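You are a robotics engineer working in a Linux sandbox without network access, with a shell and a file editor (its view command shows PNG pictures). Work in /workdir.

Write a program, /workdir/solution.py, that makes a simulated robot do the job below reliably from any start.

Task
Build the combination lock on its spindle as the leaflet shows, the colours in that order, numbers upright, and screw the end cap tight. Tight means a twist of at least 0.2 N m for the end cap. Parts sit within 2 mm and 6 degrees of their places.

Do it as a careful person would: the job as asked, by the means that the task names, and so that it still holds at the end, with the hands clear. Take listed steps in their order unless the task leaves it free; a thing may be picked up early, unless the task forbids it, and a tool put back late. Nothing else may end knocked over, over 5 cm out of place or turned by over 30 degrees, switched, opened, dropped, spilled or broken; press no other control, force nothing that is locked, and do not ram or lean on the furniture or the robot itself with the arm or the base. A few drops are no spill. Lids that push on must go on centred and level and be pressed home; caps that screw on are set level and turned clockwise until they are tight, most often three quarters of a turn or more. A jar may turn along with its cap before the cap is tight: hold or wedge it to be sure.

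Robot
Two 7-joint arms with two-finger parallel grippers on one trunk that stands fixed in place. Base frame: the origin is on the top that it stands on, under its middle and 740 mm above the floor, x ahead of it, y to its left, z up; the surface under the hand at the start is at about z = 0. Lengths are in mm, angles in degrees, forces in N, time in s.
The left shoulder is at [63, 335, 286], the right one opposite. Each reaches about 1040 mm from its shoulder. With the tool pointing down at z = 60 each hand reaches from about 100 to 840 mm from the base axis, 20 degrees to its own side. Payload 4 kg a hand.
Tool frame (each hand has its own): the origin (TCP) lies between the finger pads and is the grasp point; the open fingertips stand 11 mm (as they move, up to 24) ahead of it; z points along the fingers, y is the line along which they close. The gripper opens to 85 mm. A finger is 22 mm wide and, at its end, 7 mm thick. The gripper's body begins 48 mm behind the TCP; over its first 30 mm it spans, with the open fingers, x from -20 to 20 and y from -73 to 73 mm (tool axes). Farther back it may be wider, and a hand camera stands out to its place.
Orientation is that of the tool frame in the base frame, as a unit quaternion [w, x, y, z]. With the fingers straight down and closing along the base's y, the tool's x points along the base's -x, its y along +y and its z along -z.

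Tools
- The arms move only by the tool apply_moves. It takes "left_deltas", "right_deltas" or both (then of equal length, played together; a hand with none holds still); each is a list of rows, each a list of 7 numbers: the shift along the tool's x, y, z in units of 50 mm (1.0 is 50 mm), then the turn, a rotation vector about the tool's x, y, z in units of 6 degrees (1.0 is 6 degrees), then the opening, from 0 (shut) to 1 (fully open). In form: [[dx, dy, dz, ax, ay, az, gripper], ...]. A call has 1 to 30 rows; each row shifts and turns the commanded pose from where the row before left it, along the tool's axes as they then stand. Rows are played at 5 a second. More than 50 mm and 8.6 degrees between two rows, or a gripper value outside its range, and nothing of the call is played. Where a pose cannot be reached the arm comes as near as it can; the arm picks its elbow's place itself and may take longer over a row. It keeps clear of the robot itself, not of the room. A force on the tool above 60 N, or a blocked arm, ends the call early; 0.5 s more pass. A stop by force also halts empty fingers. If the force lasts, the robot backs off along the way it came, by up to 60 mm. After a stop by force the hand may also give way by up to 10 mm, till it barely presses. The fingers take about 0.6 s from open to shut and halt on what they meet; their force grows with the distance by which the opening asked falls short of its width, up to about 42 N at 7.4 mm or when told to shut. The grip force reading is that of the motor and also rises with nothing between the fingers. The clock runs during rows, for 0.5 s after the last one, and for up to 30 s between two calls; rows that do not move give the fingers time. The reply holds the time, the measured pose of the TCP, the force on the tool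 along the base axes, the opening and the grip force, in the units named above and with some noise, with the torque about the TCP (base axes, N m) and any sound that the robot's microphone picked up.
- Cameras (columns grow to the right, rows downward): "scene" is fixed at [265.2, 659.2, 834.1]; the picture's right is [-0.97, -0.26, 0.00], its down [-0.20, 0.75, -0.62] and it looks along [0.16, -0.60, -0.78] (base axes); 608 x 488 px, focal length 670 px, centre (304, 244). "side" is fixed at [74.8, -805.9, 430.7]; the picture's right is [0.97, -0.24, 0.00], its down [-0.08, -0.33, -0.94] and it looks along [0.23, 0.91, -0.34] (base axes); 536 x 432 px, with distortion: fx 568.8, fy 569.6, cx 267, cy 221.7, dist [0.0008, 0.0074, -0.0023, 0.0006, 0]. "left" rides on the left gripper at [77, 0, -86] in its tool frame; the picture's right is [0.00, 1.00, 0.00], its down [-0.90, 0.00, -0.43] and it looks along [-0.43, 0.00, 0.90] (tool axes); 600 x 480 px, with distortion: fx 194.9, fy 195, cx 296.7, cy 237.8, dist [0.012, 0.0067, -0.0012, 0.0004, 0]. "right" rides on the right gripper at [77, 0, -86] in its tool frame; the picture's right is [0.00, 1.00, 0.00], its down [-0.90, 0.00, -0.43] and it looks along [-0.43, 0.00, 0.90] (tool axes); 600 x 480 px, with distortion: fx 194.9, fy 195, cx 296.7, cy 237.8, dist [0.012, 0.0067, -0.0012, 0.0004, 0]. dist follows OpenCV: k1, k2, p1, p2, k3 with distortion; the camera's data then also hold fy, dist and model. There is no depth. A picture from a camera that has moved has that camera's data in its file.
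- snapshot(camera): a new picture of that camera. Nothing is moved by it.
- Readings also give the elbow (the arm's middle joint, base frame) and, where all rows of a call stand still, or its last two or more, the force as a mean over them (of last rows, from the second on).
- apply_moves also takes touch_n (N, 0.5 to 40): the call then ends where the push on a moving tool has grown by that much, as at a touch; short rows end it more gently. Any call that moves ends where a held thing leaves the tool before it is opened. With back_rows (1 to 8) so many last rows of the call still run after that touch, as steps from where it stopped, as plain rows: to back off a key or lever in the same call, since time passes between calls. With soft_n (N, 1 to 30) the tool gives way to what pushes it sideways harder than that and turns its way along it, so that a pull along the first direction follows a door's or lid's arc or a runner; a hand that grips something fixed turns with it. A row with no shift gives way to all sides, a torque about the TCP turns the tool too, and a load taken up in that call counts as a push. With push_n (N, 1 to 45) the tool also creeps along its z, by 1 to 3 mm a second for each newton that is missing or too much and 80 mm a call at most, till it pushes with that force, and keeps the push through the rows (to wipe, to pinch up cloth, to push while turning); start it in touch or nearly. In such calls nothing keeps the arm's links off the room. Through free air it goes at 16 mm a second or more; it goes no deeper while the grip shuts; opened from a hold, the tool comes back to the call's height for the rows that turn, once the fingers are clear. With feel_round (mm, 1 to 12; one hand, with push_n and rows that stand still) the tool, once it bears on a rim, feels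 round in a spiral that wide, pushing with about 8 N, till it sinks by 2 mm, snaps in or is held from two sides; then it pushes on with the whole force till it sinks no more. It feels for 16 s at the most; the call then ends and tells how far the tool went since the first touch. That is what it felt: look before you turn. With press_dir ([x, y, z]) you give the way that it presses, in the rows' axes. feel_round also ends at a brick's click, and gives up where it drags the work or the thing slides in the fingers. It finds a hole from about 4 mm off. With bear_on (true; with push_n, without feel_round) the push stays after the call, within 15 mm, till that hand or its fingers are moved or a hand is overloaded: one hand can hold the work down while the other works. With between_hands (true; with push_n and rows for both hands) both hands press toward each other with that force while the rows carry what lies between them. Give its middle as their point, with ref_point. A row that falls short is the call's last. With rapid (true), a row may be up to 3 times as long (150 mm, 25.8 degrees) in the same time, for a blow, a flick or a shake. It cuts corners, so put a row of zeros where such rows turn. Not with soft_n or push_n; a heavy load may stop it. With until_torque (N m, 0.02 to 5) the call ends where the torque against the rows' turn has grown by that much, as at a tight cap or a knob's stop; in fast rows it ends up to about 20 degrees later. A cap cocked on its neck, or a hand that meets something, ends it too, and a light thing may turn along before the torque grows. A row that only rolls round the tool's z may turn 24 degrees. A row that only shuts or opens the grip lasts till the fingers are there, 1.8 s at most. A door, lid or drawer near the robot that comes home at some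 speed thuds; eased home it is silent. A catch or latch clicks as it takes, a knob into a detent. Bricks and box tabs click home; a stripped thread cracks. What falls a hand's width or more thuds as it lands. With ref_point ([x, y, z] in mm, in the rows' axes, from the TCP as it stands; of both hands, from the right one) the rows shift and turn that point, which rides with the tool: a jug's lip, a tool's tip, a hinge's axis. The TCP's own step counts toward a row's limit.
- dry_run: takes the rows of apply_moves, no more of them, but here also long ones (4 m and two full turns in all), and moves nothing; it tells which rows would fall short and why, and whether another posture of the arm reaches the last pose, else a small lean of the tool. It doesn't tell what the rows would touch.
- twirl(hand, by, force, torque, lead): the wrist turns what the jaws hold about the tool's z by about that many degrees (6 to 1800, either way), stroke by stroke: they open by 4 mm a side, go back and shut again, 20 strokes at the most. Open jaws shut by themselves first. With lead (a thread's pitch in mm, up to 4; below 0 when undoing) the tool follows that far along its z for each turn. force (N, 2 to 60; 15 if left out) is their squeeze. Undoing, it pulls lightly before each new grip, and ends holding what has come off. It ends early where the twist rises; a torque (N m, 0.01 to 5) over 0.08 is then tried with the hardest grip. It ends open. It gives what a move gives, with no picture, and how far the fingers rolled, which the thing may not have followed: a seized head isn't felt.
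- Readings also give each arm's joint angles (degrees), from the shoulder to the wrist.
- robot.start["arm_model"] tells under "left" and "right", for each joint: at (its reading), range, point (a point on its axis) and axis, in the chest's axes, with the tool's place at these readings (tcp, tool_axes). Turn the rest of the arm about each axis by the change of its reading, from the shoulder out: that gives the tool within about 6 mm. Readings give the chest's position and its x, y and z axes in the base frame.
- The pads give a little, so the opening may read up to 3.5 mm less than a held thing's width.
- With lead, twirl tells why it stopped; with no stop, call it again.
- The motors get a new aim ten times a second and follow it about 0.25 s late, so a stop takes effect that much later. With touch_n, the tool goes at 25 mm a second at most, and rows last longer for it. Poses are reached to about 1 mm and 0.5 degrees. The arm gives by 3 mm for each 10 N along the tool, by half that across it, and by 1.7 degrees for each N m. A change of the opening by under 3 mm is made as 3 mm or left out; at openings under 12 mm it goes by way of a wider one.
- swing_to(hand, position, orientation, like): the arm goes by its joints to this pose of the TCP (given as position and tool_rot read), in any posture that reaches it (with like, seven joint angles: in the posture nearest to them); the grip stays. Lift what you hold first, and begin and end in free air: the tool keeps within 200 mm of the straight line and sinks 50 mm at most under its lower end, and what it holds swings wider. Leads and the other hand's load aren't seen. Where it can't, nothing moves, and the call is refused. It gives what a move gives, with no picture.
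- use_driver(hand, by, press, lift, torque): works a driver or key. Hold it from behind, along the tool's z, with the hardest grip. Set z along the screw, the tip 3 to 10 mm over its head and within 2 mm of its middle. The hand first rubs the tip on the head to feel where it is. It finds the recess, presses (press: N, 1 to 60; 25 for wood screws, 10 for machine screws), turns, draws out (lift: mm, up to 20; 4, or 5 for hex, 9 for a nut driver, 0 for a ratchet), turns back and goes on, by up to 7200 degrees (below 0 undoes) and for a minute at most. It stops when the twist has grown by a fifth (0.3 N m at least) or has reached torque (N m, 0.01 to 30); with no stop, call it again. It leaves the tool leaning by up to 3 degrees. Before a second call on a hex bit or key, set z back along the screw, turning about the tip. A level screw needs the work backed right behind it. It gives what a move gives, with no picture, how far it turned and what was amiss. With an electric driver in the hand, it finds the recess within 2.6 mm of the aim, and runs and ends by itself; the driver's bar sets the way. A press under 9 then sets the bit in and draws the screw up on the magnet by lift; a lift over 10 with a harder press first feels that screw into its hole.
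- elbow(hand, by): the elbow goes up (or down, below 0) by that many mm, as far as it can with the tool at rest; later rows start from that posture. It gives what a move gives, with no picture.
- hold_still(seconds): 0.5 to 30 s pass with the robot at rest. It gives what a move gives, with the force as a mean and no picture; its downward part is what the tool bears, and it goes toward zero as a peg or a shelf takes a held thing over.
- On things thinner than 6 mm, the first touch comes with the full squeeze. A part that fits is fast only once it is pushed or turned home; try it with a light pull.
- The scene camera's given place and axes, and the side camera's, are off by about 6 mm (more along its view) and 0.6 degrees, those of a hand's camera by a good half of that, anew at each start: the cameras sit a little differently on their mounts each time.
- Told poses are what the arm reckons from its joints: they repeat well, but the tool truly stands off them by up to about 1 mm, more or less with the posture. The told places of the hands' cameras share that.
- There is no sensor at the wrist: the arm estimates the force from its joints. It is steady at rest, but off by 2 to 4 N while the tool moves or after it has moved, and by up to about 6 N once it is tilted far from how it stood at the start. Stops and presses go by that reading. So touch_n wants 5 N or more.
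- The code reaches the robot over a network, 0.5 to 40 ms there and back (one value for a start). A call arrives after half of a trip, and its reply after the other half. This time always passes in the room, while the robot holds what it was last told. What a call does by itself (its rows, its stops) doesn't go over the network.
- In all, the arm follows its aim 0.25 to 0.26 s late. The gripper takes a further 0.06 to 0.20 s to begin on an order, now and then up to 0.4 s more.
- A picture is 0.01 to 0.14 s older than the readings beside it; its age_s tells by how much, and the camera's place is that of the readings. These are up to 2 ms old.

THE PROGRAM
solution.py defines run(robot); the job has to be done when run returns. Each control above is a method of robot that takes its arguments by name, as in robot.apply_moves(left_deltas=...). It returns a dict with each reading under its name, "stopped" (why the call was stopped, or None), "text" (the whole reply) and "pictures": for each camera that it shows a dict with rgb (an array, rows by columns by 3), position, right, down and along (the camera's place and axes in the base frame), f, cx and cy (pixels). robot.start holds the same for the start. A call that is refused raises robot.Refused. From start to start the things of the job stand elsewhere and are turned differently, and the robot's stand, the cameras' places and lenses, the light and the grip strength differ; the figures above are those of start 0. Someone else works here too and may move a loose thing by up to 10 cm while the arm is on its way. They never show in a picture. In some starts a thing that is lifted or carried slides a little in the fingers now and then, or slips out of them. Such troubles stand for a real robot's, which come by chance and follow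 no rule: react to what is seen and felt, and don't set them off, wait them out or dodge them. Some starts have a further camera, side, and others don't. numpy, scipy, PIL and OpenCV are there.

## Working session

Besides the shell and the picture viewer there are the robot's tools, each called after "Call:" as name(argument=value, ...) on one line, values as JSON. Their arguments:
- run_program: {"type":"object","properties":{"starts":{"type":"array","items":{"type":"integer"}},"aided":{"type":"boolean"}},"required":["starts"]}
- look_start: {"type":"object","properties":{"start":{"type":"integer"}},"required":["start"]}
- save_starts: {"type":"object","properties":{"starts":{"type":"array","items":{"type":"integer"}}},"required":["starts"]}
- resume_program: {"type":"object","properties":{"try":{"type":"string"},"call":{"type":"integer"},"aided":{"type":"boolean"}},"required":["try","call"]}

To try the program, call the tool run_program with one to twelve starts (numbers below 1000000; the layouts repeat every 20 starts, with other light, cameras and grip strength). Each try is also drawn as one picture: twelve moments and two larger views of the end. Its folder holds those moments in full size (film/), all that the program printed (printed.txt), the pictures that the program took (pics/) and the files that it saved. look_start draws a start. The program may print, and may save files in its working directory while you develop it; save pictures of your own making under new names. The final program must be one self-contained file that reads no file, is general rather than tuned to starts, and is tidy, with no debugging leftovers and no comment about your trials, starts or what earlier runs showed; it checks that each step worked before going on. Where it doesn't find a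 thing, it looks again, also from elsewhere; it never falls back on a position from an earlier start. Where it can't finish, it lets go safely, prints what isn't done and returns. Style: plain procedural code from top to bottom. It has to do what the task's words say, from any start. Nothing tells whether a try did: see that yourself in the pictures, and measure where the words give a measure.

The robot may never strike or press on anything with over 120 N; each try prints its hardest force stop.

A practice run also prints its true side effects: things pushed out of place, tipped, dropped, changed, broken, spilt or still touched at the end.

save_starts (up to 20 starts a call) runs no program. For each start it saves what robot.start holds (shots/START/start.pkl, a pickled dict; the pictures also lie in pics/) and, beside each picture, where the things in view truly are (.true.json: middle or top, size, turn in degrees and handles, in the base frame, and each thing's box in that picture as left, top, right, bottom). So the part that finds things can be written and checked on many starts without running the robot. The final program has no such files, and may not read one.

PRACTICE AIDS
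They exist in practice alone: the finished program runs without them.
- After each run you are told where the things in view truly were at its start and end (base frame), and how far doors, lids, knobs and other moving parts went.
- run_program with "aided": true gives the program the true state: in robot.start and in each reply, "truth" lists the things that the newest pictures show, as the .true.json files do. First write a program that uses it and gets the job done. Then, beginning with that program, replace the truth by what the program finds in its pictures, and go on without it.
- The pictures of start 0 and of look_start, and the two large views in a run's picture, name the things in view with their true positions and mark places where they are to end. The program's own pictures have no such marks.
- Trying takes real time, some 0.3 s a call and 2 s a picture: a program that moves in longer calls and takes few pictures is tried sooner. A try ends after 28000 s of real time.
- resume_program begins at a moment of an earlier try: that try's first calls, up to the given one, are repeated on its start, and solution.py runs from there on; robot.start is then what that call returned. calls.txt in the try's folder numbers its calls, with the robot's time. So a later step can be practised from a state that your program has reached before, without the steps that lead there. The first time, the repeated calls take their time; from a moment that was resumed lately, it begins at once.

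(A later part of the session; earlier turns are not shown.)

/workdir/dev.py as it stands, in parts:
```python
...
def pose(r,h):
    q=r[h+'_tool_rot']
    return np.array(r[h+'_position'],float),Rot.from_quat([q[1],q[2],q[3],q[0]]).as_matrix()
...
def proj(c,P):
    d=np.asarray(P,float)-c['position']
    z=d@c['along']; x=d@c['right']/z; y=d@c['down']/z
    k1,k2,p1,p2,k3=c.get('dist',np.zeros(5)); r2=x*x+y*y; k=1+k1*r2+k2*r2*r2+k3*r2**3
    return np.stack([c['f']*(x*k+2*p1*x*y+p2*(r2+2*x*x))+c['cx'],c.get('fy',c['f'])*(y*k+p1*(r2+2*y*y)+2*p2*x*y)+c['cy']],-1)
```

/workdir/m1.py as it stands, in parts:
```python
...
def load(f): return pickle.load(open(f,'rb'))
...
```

```bash
cd /workdir; cut -c1-330 runs/007_start19/printed.txt
```

```text
   True [-0.1  0.2  0.2] [  -1.    4.   16.  104.   -1.   72. -102.] [103.  72. 104.   0.] 705.0 2.4
   True [ 1.4 -0.1  1.3] [ 25.   5.  45. 104.  -4.  73. -99.] [ 103.   72. -104.    0.] 704.7 12.0
   298,-154,40 True [ 0.5 -0.2  1.2] [  72.   49.  -16.   64.   38.   90. -132.] [ 65.  86. 126.  28.] 563.8 16.9
      elbow [0.8 0.1 1.4] [  77.   48.   -6.   64.   32.   87. -129.] [ 65.  86. 126.  28.] 568.0 18.0
   285,-31,20 True [-0.3  1.1  0.3] [  74.   27.   -9.  105.   42.   63. -127.] [105.  61. 124.  38.] 660.1 19.4
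      elbow [0.3 0.1 1.1] [  74.   27.   -9.  105.   41.   64. -127.] [105.  61. 124.  38.] 660.0 20.2
   400,-286,10 True [0.9 1.  1. ] [ 72.  59.  -8.  41.  40.  81. -93.] [42. 79. 91. 34.] 503.1 22.6
      elbow [1.  1.2 1.4] [ 72.  59.  -8.  41.  40.  80. -94.] [42. 79. 91. 34.] 504.0 23.5
   285,-31,20 True [ 0.9 -0.1  0.3] [  75.   27.   -8.  105.   41.   63. -126.] [105.  61. 124.  38.] 659.8 26.5
      elbow [ 0.9 -0.1  0.4] [  75.   27.   -8.  105.   41.   63. -126.] [105.  61. 124.  38.] 659.8 27.3
   395,141,-120 True [-0.5  0.   0.5] [-38.  63. -89. 104.  34.  66.  65.] [ 106.   66. -133.   33.] 482.9 31.9
      elbow [-0.4 -0.5  0.4] [ -8.  28. -19. 105. -25.  62. 125.] [ 106.   66. -133.   33.] 657.0 35.2
   285,-31,-150 True [0.7 0.1 1.2] [ 18.  34. -29.  97. -18.  63. 116.] [  98.   69. -130.   32.] 634.1 37.9
      elbow [0.5 0.1 1.2] [ 25.  32. -18.  97. -24.  65. 122.] [  98.   69. -130.   32.] 641.9 39.0
   300,280,-130 True [-0.2  0.6  0.8] [-15.  20.  -2. 117. -20.  71. 154.] [ 117.   71. -154.   20.] 680.8 41.7
      elbow [-0.3  0.4  0.8] [-15.  20.  -2. 117. -20.  71. 154.] [ 117.   71. -154.   20.] 680.8 42.5
   285,-31,-150 True [-0.3 -0.5  0.4] [ 25.  33. -18.  97. -24.  65. 122.] [  98.   69. -130.   32.] 641.0 45.0
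      elbow [ 0.1 -0.1  0.9] [ 25.  32. -18.  97. -24.  65. 122.] [  98.   69. -130.   32.] 642.1 45.8
      RESYNC [ 7.4 30.8  2. ] [-8.4 -5.6 14.2] [ 232.4 -283.2  192. ] [108.  48.  44.  72.  -8.  55. -58.] None ["left hand out of reach, approached as far as the arm can: row 20 (row 20: the arm would meet the robot's body; short by 6.0 mm and 3.0 degrees)", "left joints allow a turn about the tool's z of: [90.0, 0.0]"]
      RESYNC [ 7.5 30.9  1.8] [-8.3 -5.6 13.9] [ 232.5 -283.1  191.8] [108.  48.  44.  72.  -8.  56. -59.] None ["left hand out of reach, approached as far as the arm can: row 1 (row 1: the arm would meet the robot's body; short by 10.0 mm and 5.0 degrees)", "left joints allow a turn about the tool's z of: [90.0, 0.0]"]
      RESYNC [ 7.6 31.   1.7] [-8.3 -5.6 13.9] [ 232.6 -283.   191.7] [108.  48.  44.  72.  -8.  56. -59.] None ["left hand out of reach, approached as far as the arm can: row 1 (row 1: the arm would meet the robot's body; short by 11.0 mm and 6.0 degrees)", "left joints allow a turn about the tool's z of: [90.0, 0.0]"]
   225,-314,0 False [0. 0. 0.] [108.  48.  44.  72.  -8.  56. -59.] [71. 60. 84. 30.] 565.0 51.8
      elbow [-0.1  0.1 -0.2] [ 96.  43.  18.  72.  15.  56. -75.] [71. 60. 84. 30.] 590.1 53.4
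   285,-31,20 True [-0.2 -1.4  0.4] [ 106.   30.   35.  106.   21.   53. -106.] [105.  61. 124.  38.] 649.0 56.3
      elbow [ 0.1 -1.4  0.4] [  98.   28.   25.  106.   27.   55. -112.] [105.  61. 124.  38.] 655.1 57.4
rce: [0.7, -1.1, 1.0]
right_ft_torque: [0.12, 0.04, -0.11]
right_opening: 85.2
right_finger_force: 0.0
right_joint angles: [24.8, 4.7, 44.6, 104.0, -3.4, 72.7, -99.1]
right_elbow: [98.9, -319.8, 704.7]
chest position: [0.1, -0.1, 285.8]
chest axes: [[1.0, 0.0, 0.0], [0.0, 1.0, 0.0], [0.0, 0.0, 1.0]]
   True [ 0.1 -0.7  1.5] [ 43.   6.  66. 105.  -6.  73. -96.] [103.  72. 104.   0.] 704.0 61.0
   327,147,170 True [-1.3 -0.5  1.1] [ 44.  51.  -5.  58. -23.  90. 127.] [ 58.  91. 128.  27.] 553.0 70.4
      elbow [-1.5 -0.6  0.6] [ 44.  51.  -5.  59. -24.  90. 127.] [ 58.  91. 128.  27.] 552.9 71.2
   285,-31,-30 True [-0.6  0.2  1.2] [122.  36.  66. 113.   1.  51. -91.] [ 111.   62. -130.   36.] 621.0 78.0
      elbow [-0.8 -0.6  1.3] [  98.   24.   26.  112.   26.   56. -119.] [ 111.   62. -130.   36.] 667.1 80.1
   236,155,170 True [-0.8 -0.3  0.8] [ 32.  51. -45.  72.   2.  75. 104.] [ 73.  81. 126.  29.] 553.0 86.4
      elbow [-1.5 -0.7  0.9] [ 46.  44. -13.  73. -22.  78. 121.] [ 73.  81. 126.  29.] 587.8 88.2
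   285,-31,150 True [-0.6 -1.1  1.3] [ 23.  28.  -9. 104. -27.  67. 133.] [104.  69. 136.  30.] 658.1 89.9
      elbow [-0.1 -0.3  0.6] [ 23.  28.  -9. 104. -27.  68. 133.] [104.  69. 136.  30.] 658.0 90.8
   225,-314,150 True [-0.3 -0.3  1.9] [ -8.  16.   6. 124. -11.  73. 170.] [124.  72. 168.  10.] 691.0 93.2
      elbow [-0.2 -0.5  1.4] [ -8.  16.   6. 124. -11.  73. 170.] [124.  72. 168.  10.] 691.0 94.0
   285,-31,150 True [-0.3  0.2  1.1] [  6.  32. -34. 103. -14.  63. 120.] [104.  69. 136.  30.] 643.1 97.8
      elbow [-0.6 -0.3  1.1] [ 26.  28.  -6. 104. -28.  68. 134.] [104.  69. 136.  30.] 658.9 99.5
   225,-408,150 True [-0.  -0.7  1.6] [-35.  20.  -9. 118.   1.  76. 175.] [118.  75. 178.   1.] 682.0 102.5
      elbow [0.5 0.1 1.5] [-34.  20.  -9. 118.   1.  75. 175.] [118.  75. 178.   1.] 682.0 103.3
   285,-31,150 True [-0.9  1.4  1. ] [ -4.  38. -52. 103.  -3.  61. 107.] [104.  69. 136.  30.] 618.9 108.0
      elbow [-1.1  0.8  0.7] [ 14.  30. -22. 104. -21.  65. 126.] [104.  69. 136.  30.] 653.1 109.8
ing: 85.2
right_finger_force: 0.1
right_joint angles: [14.5, 29.5, -22.3, 103.8, -21.1, 64.7, 126.4]
right_elbow: [260.1, -283.9, 653.1]
right hand out of reach, approached as far as the arm can: row 1
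chest position: [0.1, -0.1, 285.8]
chest axes: [[1.0, 0.0, 0.0], [0.0, 1.0, 0.0], [0.0, 0.0, 1.0]]
   True [0.8 1.2 1.5] [ -30.    5.  -16.  102.    2.   73. -106.] [ 103.   72. -104.    0.] 704.8 118.6
   swing [0.1 0.3 0.2] [ -21.    5.   -6.  103.    0.   72. -105.] [ 103.   72. -104.    0.] 705.1 119.9
e: [-0.5, -0.9, 1.1]
right_ft_torque: [0.09, -0.11, 0.02]
right_opening: 85.2
right_finger_force: 0.2
right_joint angles: [-21.1, 4.7, -5.5, 103.0, 0.3, 72.4, -104.6]
right_elbow: [90.0, -347.1, 705.1]
chest position: [0.1, -0.1, 285.8]
chest axes: [[1.0, 0.0, 0.0], [0.0, 1.0, 0.0], [0.0, 0.0, 1.0]]
```

```bash
cd /workdir
python3 - <<'E'
from dev import *
import cv2
out=[]
for i,h in [(0,'right'),(3,'right'),(6,'right'),(11,'left')]:
    d=pickle.load(open(f'shots/{i}/start.pkl','rb')); c=d['pictures'][h]; p,R=pose(d,h)
    row=[]
    for s,x0 in [(-1,160),(1,345)]:
        y0=255; sc=5
        im=(255*(c['rgb'][y0:y0+95,x0:x0+95,::-1]/255.)**0.6).astype(np.uint8)
        im=cv2.resize(im,None,fx=sc,fy=sc,interpolation=cv2.INTER_CUBIC)
        for a,b in [((11,42.5,11),(-11,42.5,11)),((11,42.5,11),(11,49.5,11)),((-11,42.5,11),(-11,42.5,-26)),((11,42.5,11),(11,42.5,-26))]:
            q=(proj(c,c['position']+(np.array([a,b])*[1,s,1]-[77,0,-86.6])@R.T)-[x0,y0]+.5)*sc-.5
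            cv2.line(im,tuple(q[0].round().astype(int)),tuple(q[1].round().astype(int)),(0,0,255),1)
        row.append(im)
    out.append(np.hstack(row))
cv2.imwrite('v/a.png',np.vstack([np.hstack(out[:2]),np.hstack(out[2:])]))
E
```

```text
(no output)
```

View /workdir/v/a.png

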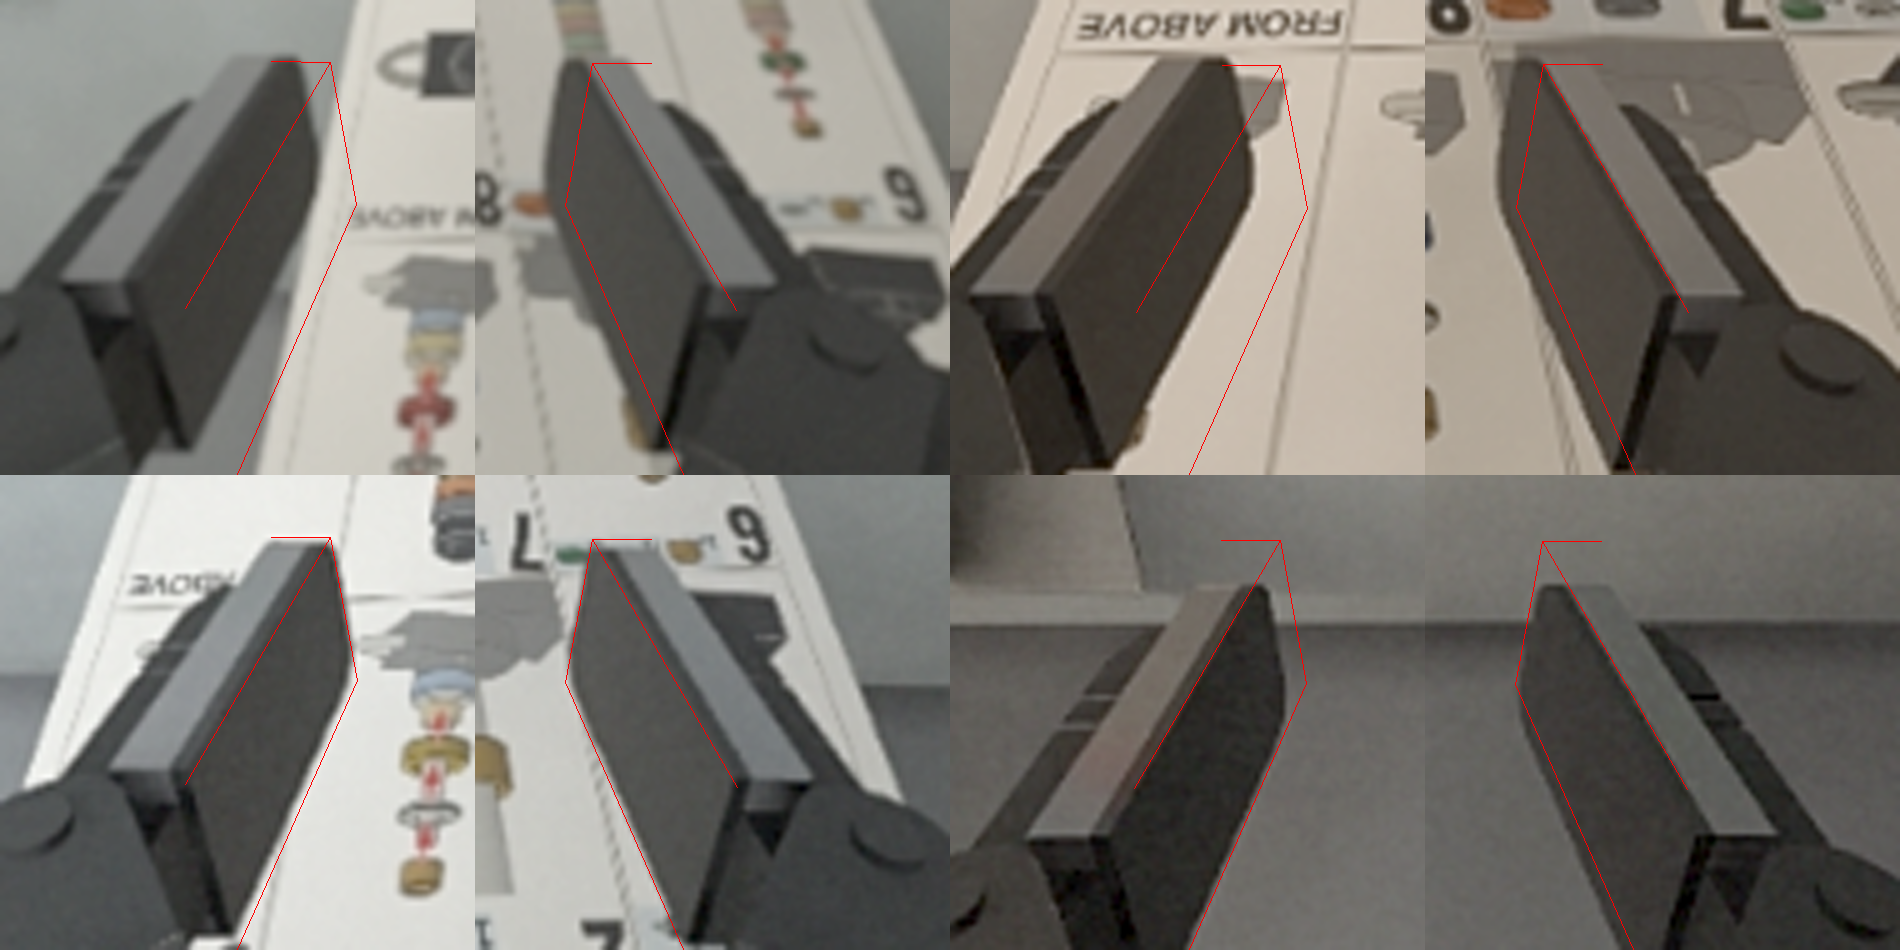

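```bash
cd /workdir; ls; cat part_motion.py; cat dev.py
```

```text
__pycache__
dev.py
m1.py
m2.py
mont.py
part_motion.py
pics
runs
shots
show.py
solution.py
start0
tab.py
v
import itertools

import cv2
import numpy as np
from scipy.ndimage import map_coordinates
from scipy.spatial.transform import Rotation

UP = np.array([0.0, 0.0, 1.0])
HANDS = ("left", "right")
FULL_OPENING = 85.0
TRAVEL_Z = 185.0


class Unfinished(Exception):
    """The job cannot be carried on."""


# ---------------------------------------------------------------- geometry

def unit(v):
    return v / (np.linalg.norm(v, axis=-1, keepdims=True) + 1e-12)


def rotation(vector_deg):
    return Rotation.from_rotvec(vector_deg, degrees=True).as_matrix()


def turn_between(axes_a, axes_b):
    """Rotation vector in degrees, in the axes of a, that takes a to b."""
    return Rotation.from_matrix(axes_a.T @ axes_b).as_rotvec(degrees=True)


def angle_between(a, b):
    return np.degrees(np.arccos(np.clip(unit(a) @ unit(b), -1, 1)))


def tool_axes(heading, lean, axis=UP):
    """Tool axes with the camera towards `heading`, the fingers leaning that way off `axis`."""
    level = np.array([np.cos(np.radians(heading)), np.sin(np.radians(heading)), 0.0])
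    y = unit(np.cross(level, axis))
    out = np.cross(axis, y)
    s, c = np.sin(np.radians(lean)), np.cos(np.radians(lean))
    return np.column_stack([c * out + s * axis, y, s * out - c * axis])


def heading_of(axes):
    return np.degrees(np.arctan2(axes[0, 1], -axes[1, 1]))


def wrap(degrees):
    return (degrees + 180.0) % 360.0 - 180.0


def fingertip(opening):
    """How far the fingertips stand ahead of the TCP at this opening."""
    return np.interp(opening, [0, 22, 37, 50, 68, 85], [24.0, 24.2, 23.0, 21.0, 16.8, 11.0])


# ---------------------------------------------------------------- arms

def measured(job, hand):
    w, x, y, z = job["reading"][hand + "_tool_rot"]
    return np.array(job["reading"][hand + "_position"], float), Rotation.from_quat([x, y, z, w]).as_matrix()


def describe_arm(start, hand):
    model = start["arm_model"][hand]
    points = np.array(model["point"], float) + start["chest position"]
    tcp = np.array(model["tcp"], float) + start["chest position"]
    return {"shoulder": np.append(points[0, :2], points[1, 2]),
            "upper": np.linalg.norm(points[3] - points[1]),
            "fore": np.linalg.norm(points[5] - points[3]),
            "hand": np.linalg.norm(tcp - points[5])}


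def posture(arm, position, axes):
    """Elbow bend, wrist bend, wrist roll and forearm roll for this pose, with the elbow up."""
    reach = position - arm["hand"] * axes[:, 2] - arm["shoulder"]
    span = np.linalg.norm(reach)
    cosine = (span ** 2 - arm["upper"] ** 2 - arm["fore"] ** 2) / (2 * arm["upper"] * arm["fore"])
    bend = np.arccos(np.clip(cosine, -1, 1))
    dip = np.arctan2(arm["upper"] * np.sin(bend), arm["fore"] + arm["upper"] * np.cos(bend))
    side = unit(np.cross(UP, reach))
    forearm = rotation(side * np.degrees(dip)) @ unit(reach)
    roll = np.degrees(np.arctan2(forearm @ axes[:, 1], forearm @ axes[:, 0]))
    twist = angle_between(side, np.cross(forearm, axes[:, 2]))
    return np.degrees(bend), angle_between(forearm, axes[:, 2]), roll, twist


def leeway(arm, position, axes):
    """Degrees left before a joint nears its end or the arm nears a singular posture."""
    bend, wrist, roll, twist = posture(arm, position, axes)
    return min(143 - bend, bend - 20, wrist - 15, 113 - wrist, 168 - abs(roll), 110 - twist)


def resync(job, hand):
    job["aim"][hand] = measured(job, hand)


def rows_through(pose, waypoints, grip, step, turn):
    position, axes = pose
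    rows = []
    for goal, goal_axes in waypoints:
        spin = turn_between(axes, goal_axes)
        count = int(max(1, np.ceil(np.linalg.norm(goal - position) / step), np.ceil(np.linalg.norm(spin) / turn)))
        for i in range(count):
            shift = (axes @ rotation(spin * i / count)).T @ (goal - position) / count
            rows.append([*map(float, shift / 50), *map(float, spin / count / 6), grip])
        position, axes = goal, goal_axes
    return rows


def follow(job, hand, waypoints, step=35.0, turn=8.0, **options):
    """Move through the waypoints. Returns whether the hand got to the last one."""
    rows = rows_through(job["aim"][hand], waypoints, job["grip"][hand], step, turn)
    for first in range(0, len(rows), 30):
        position, axes = job["aim"][hand]
        for row in rows[first:first + 30]:
            position, axes = position + axes @ np.array(row[:3]) * 50, axes @ rotation(np.array(row[3:6]) * 6)
        job["reading"] = job["robot"].apply_moves(**{hand + "_deltas": rows[first:first + 30]}, **options)
        job["aim"][hand] = position, axes
        at, at_axes = measured(job, hand)
        if (job["reading"]["stopped"] or np.linalg.norm(at - position) > 2.5
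                or np.linalg.norm(turn_between(axes, at_axes)) > 1.5):
            resync(job, hand)
            return False
    return True


def shift(job, hand, offset, **options):
    position, axes = job["aim"][hand]
    return follow(job, hand, [(position + offset, axes)], **options)


def set_opening(job, hand, opening):
    job["grip"][hand] = float(np.clip(opening / FULL_OPENING, 0, 1))
    job["reading"] = job["robot"].apply_moves(**{hand + "_deltas": [[0, 0, 0, 0, 0, 0, job["grip"][hand]]]})
    return job["reading"][hand + "_opening"]


def arc(arm, start, end, sag):
    """Poses from start to end that roll the wrist the way round that stays within its range.

    With `sag` the tool is brought towards upright in the middle of the way."""
    def bearing(position):
        return np.degrees(np.arctan2(*(position - arm["shoulder"])[1::-1]))

    headings = [bearing(p) + wrap(heading_of(a) - bearing(p)) for p, a in (start, end)]
    leans = [Rotation.from_matrix(a @ tool_axes(h, 0).T).as_rotvec(degrees=True) @ tool_axes(h, 0)
             for (_, a), h in zip((start, end), headings)]
    count = int(np.ceil(max(np.linalg.norm(end[0] - start[0]) / 33, abs(headings[1] - headings[0]) / 7,
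                            np.linalg.norm(leans[1] - leans[0]) / 7, 1)))
    poses = []
    for t in np.arange(1, count + 1) / count:
        lean = ((1 - t) * leans[0] + t * leans[1]) * (1 - sag * np.sin(np.pi * t))
        axes = tool_axes((1 - t) * headings[0] + t * headings[1], 0) @ rotation(lean)
        position = (1 - t) * start[0] + t * end[0]
        span = np.linalg.norm((position - arm["shoulder"])[:2])
        position = position + sag * np.sin(np.pi * t) * UP * max(0.0, 330 - span)
        poses.append((position, axes))
    return poses


def travel(job, hand, position, axes):
    """Rise to the travel height, cross over and come down on the pose."""
    arm = job["arm"][hand]
    for _ in range(3):
        here, here_axes = job["aim"][hand]
        start = (np.append(here[:2], max(here[2], TRAVEL_Z)), here_axes)
        end = (np.append(position[:2], max(position[2], TRAVEL_Z)), axes)
        routes = [arc(arm, start, end, sag) for sag in (0.0, 0.5, 1.0)]
        route = max(routes, key=lambda poses: min(10.0, *(leeway(arm, *pose) for pose in poses)))
        if follow(job, hand, [start] * bool(start[0][2] > here[2]) + route):
            return position[2] >= TRAVEL_Z or follow(job, hand, [(position, axes)], step=25.0)
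    return False


def begin(robot):
    job = {"robot": robot, "reading": robot.start, "aim": {}, "grip": {}, "arm": {}}
    for hand in HANDS:
        job["arm"][hand] = describe_arm(robot.start, hand)
        job["grip"][hand] = float(min(1.0, robot.start[hand + "_opening"] / FULL_OPENING))
        resync(job, hand)
    return job
import numpy as np, time, os, pickle
from scipy.spatial.transform import Rotation as Rot
np.set_printoptions(precision=2,suppress=True,linewidth=200)
def pose(r,h):
    q=r[h+'_tool_rot']
    return np.array(r[h+'_position'],float),Rot.from_quat([q[1],q[2],q[3],q[0]]).as_matrix()
DOWN=np.diag([-1.,1,-1])
def ori(yaw=0,pitch=0,roll=0):
    return Rot.from_euler('z',yaw,degrees=True).as_matrix()@Rot.from_euler('y',pitch,degrees=True).as_matrix()@DOWN@Rot.from_euler('z',roll,degrees=True).as_matrix()
def rows(p,R,p2,R2,g,step=40,turn=8):
    rv=Rot.from_matrix(R.T@R2).as_rotvec()
    n=int(max(1,np.ceil(np.linalg.norm(p2-p)/step),np.ceil(np.degrees(np.linalg.norm(rv))/turn)))
    out=[]
    for i in range(n):
        Ri=R@Rot.from_rotvec(rv*i/n).as_matrix()
        out.append([float(a) for a in list(Ri.T@(p2-p)/n/50)+list(np.degrees(rv)/n/6)+[g]])
    return out
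class D:
    def __init__(s,robot): s.robot=robot; s.r=robot.start; s.g={h:min(1,s.r[h+'_opening']/85) for h in ('left','right')}; s.c={h:pose(s.r,h) for h in s.g}
    def go(s,h,p2,R2,g=None,step=40,turn=8,still=0,quiet=False,**kw):
        if g is not None: s.g[h]=g
        p,R=p0,R0=s.c[h]; p2=np.array(p2,float)
        rs=rows(p,R,np.array(p2,float),R2,s.g[h],step,turn)+[[0,0,0,0,0,0,s.g[h]]]*still
        for i in range(0,len(rs),30):
            s.r=r=s.robot.apply_moves(**{h+'_deltas':rs[i:i+30]},**kw)
            if r['stopped']: break
        p,R=pose(r,h)
        s.c[h]=(p2,R2)
        if r['stopped']:
            u=(p2-p0)/max(1e-9,np.linalg.norm(p2-p0)); s.c[h]=(p0+u*((p-p0)@u),R2 if np.allclose(R0,R2) else R)
        if not quiet: print('go',h,np.array(p2),'err',p-p2,np.degrees(Rot.from_matrix(R@R2.T).as_rotvec()),(r['stopped'] or '')[:70],r['time_s'],r[h+'_joint angles'],r[h+'_ft_force'],r[h+'_opening'],r[h+'_finger_force'])
        return r
    def grip(s,h,g):
        s.g[h]=g
        s.r=r=s.robot.apply_moves(**{h+'_deltas':[[0,0,0,0,0,0,g]]*2})
        print('grip',g,r[h+'_opening'],r[h+'_finger_force'],r[h+'_position'],r[h+'_ft_force'],r['stopped'])
    def snap(s,h,name):
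        r=s.robot.snapshot(camera=h)
        pickle.dump((dict(r['pictures'][h]),{k:v for k,v in s.r.items() if k!='pictures'},r.get('truth')),open(name+'.pkl','wb'))
        return r
def proj(c,P):
    d=np.asarray(P,float)-c['position']
    z=d@c['along']; x=d@c['right']/z; y=d@c['down']/z
    k1,k2,p1,p2,k3=c.get('dist',np.zeros(5)); r2=x*x+y*y; k=1+k1*r2+k2*r2*r2+k3*r2**3
    return np.stack([c['f']*(x*k+2*p1*x*y+p2*(r2+2*x*x))+c['cx'],c.get('fy',c['f'])*(y*k+p1*(r2+2*y*y)+2*p2*x*y)+c['cy']],-1)
```

```bash
cd /workdir; cat show.py; cat tab.py; cat solution.py; ls runs runs/*| head -100
```

```text
import sys,pickle,cv2,numpy as np
# show.py out scale cols crop(x0,y0,x1,y1) files...
out,sc,cols,crop=sys.argv[1],float(sys.argv[2]),int(sys.argv[3]),[int(a) for a in sys.argv[4].split(',')]
ims=[]
for f in sys.argv[5:]:
    im=pickle.load(open(f,'rb'))[0]['rgb'][...,::-1] if f.endswith('pkl') else cv2.imread(f)
    o=np.zeros((crop[3]-crop[1],crop[2]-crop[0],3),np.uint8); c=im[crop[1]:crop[3],crop[0]:crop[2]]; o[:c.shape[0],:c.shape[1]]=c
    im=cv2.resize(o,None,fx=sc,fy=sc,interpolation=cv2.INTER_CUBIC)
    cv2.putText(im,f.split('/')[-1][:-4],(3,14),0,0.5,(0,255,255),1)
    ims.append(im)
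while len(ims)%cols: ims.append(np.zeros_like(ims[0]))
cv2.imwrite(out,np.vstack([np.hstack(ims[i:i+cols]) for i in range(0,len(ims),cols)]))
import json,glob,pickle
for i in range(20):
    seen={}
    for f in glob.glob(f'shots/{i}/pics/*.true.json'):
        for t in json.load(open(f))['things']:
            seen[(t['name'],tuple(t.get('centre',t.get('top',[]))))]=t
    d=pickle.load(open(f'shots/{i}/start.pkl','rb'))
    print(i,len(seen),'L',d['left_position'],'R',d['right_position'],'chest',d['chest position'],list(d['pictures']), d['pictures']['right']['f'],d['pictures']['right']['rgb'].shape)
    print('   ','; '.join(f"{k[0].split()[0][:3]}({k[1][0]:.0f},{k[1][1]:.0f},{k[1][2]:.0f})"+(f"T{t['tilt']}" if t['tilt'] else '') for k,t in sorted(seen.items())))
import sys; sys.path.insert(0,'/workdir')
import part_motion
from part_motion import *
import pickle
np.set_printoptions(precision=1,suppress=True,linewidth=200)
def run(robot):
    job=begin(robot)
    old=part_motion.resync
    def rs(job,h):
        at,ax=measured(job,h); p,a=job['aim'][h]; r=job['reading']
        print('      RESYNC',at-p,turn_between(a,ax),at,np.array(r[h+'_joint angles']).round(),r['stopped'],[l for l in r['text'].split('\n') if not l.startswith(('left_','right_','chest','time_s'))])
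        old(job,h)
    part_motion.resync=rs
    def say(h,t):
        r=job['reading']; print('  ',t,measured(job,h)[0]-job['aim'][h][0],np.array(r[h+'_joint angles']).round(),np.array(posture(job['arm'][h],*job['aim'][h])).round(),r[h+'_elbow'][2],r['time_s'])
    park={'left':(np.array([380,420,300.]),tool_axes(120,0)),'right':(np.array([380,-420,300.]),tool_axes(-120,0))}
    for h in HANDS: say(h,travel(job,h,*park[h]))
    for h,seq in [('left',[(298,-154,40),(285,-31,20),(400,-286,10),(285,-31,20),(395,141,-120),(285,-31,-150),(300,280,-130),(285,-31,-150),(225,-314,0),(285,-31,20)]),('right',[(327,147,170),(285,-31,-30),(236,155,170),(285,-31,150),(225,-314,150),(285,-31,150),(225,-408,150),(285,-31,150)])]:
        for x,y,hd in seq:
            say(h,f'{x},{y},{hd} {travel(job,h,np.array([x,y,190.]),tool_axes(hd,33))}')
            job['reading']=r=robot.elbow(hand=h,by=300)
            say(h,'   elbow')
        print(r['text'][-300:])
        say(h,travel(job,h,*park[h]))
    p,a=job['aim']['right']
    q=Rotation.from_matrix(a).as_quat()
    r=job['reading']=robot.swing_to(hand='right',position=list(p),orientation=[q[3],*q[:3]],like=[-15,10,0,100,0,70,-100]); say('right','swing'); print(r['text'][-300:])
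runs:
002_start0
003_start0
004_start0
005_start1
006_start19
007_start19

runs/002_start0:
a0.pkl
a1.pkl
a2.pkl
a3.pkl
a4.pkl
a5.pkl
a6.pkl
a7.pkl
calls.txt
film
film.png
pics
printed.txt
solution.py

runs/003_start0:
calls.txt
film
film.png
g22.pkl
g37.pkl
h0.pkl
h1.pkl
h2.pkl
h3.pkl
h4.pkl
h5.pkl
pics
printed.txt
solution.py

runs/004_start0:
calls.txt
film
film.png
pics
printed.txt
solution.py

runs/005_start1:
blue0.pkl
blue1.pkl
blue2.pkl
calls.txt
cap0.pkl
cap1.pkl
cap2.pkl
collar0.pkl
collar1.pkl
collar2.pkl
film
film.png
hubD0.pkl
hubD1.pkl
hubD2.pkl
hubD3.pkl
hubU0.pkl
hubU1.pkl
hubU2.pkl
hubU3.pkl
pics
printed.txt
s0.pkl
s1.pkl
s2.pkl
s3.pkl
s4.pkl
s5.pkl
s6.pkl
s7.pkl
s8.pkl
s9.pkl
solution.py
spacer0.pkl
spacer1.pkl
spacer2.pkl

runs/006_start19:
00a.pkl
00b.pkl
00c.pkl
00d.pkl
01a.pkl
01b.pkl
01c.pkl
01d.pkl
02a.pkl
02b.pkl
02c.pkl
02d.pkl
03a.pkl
```

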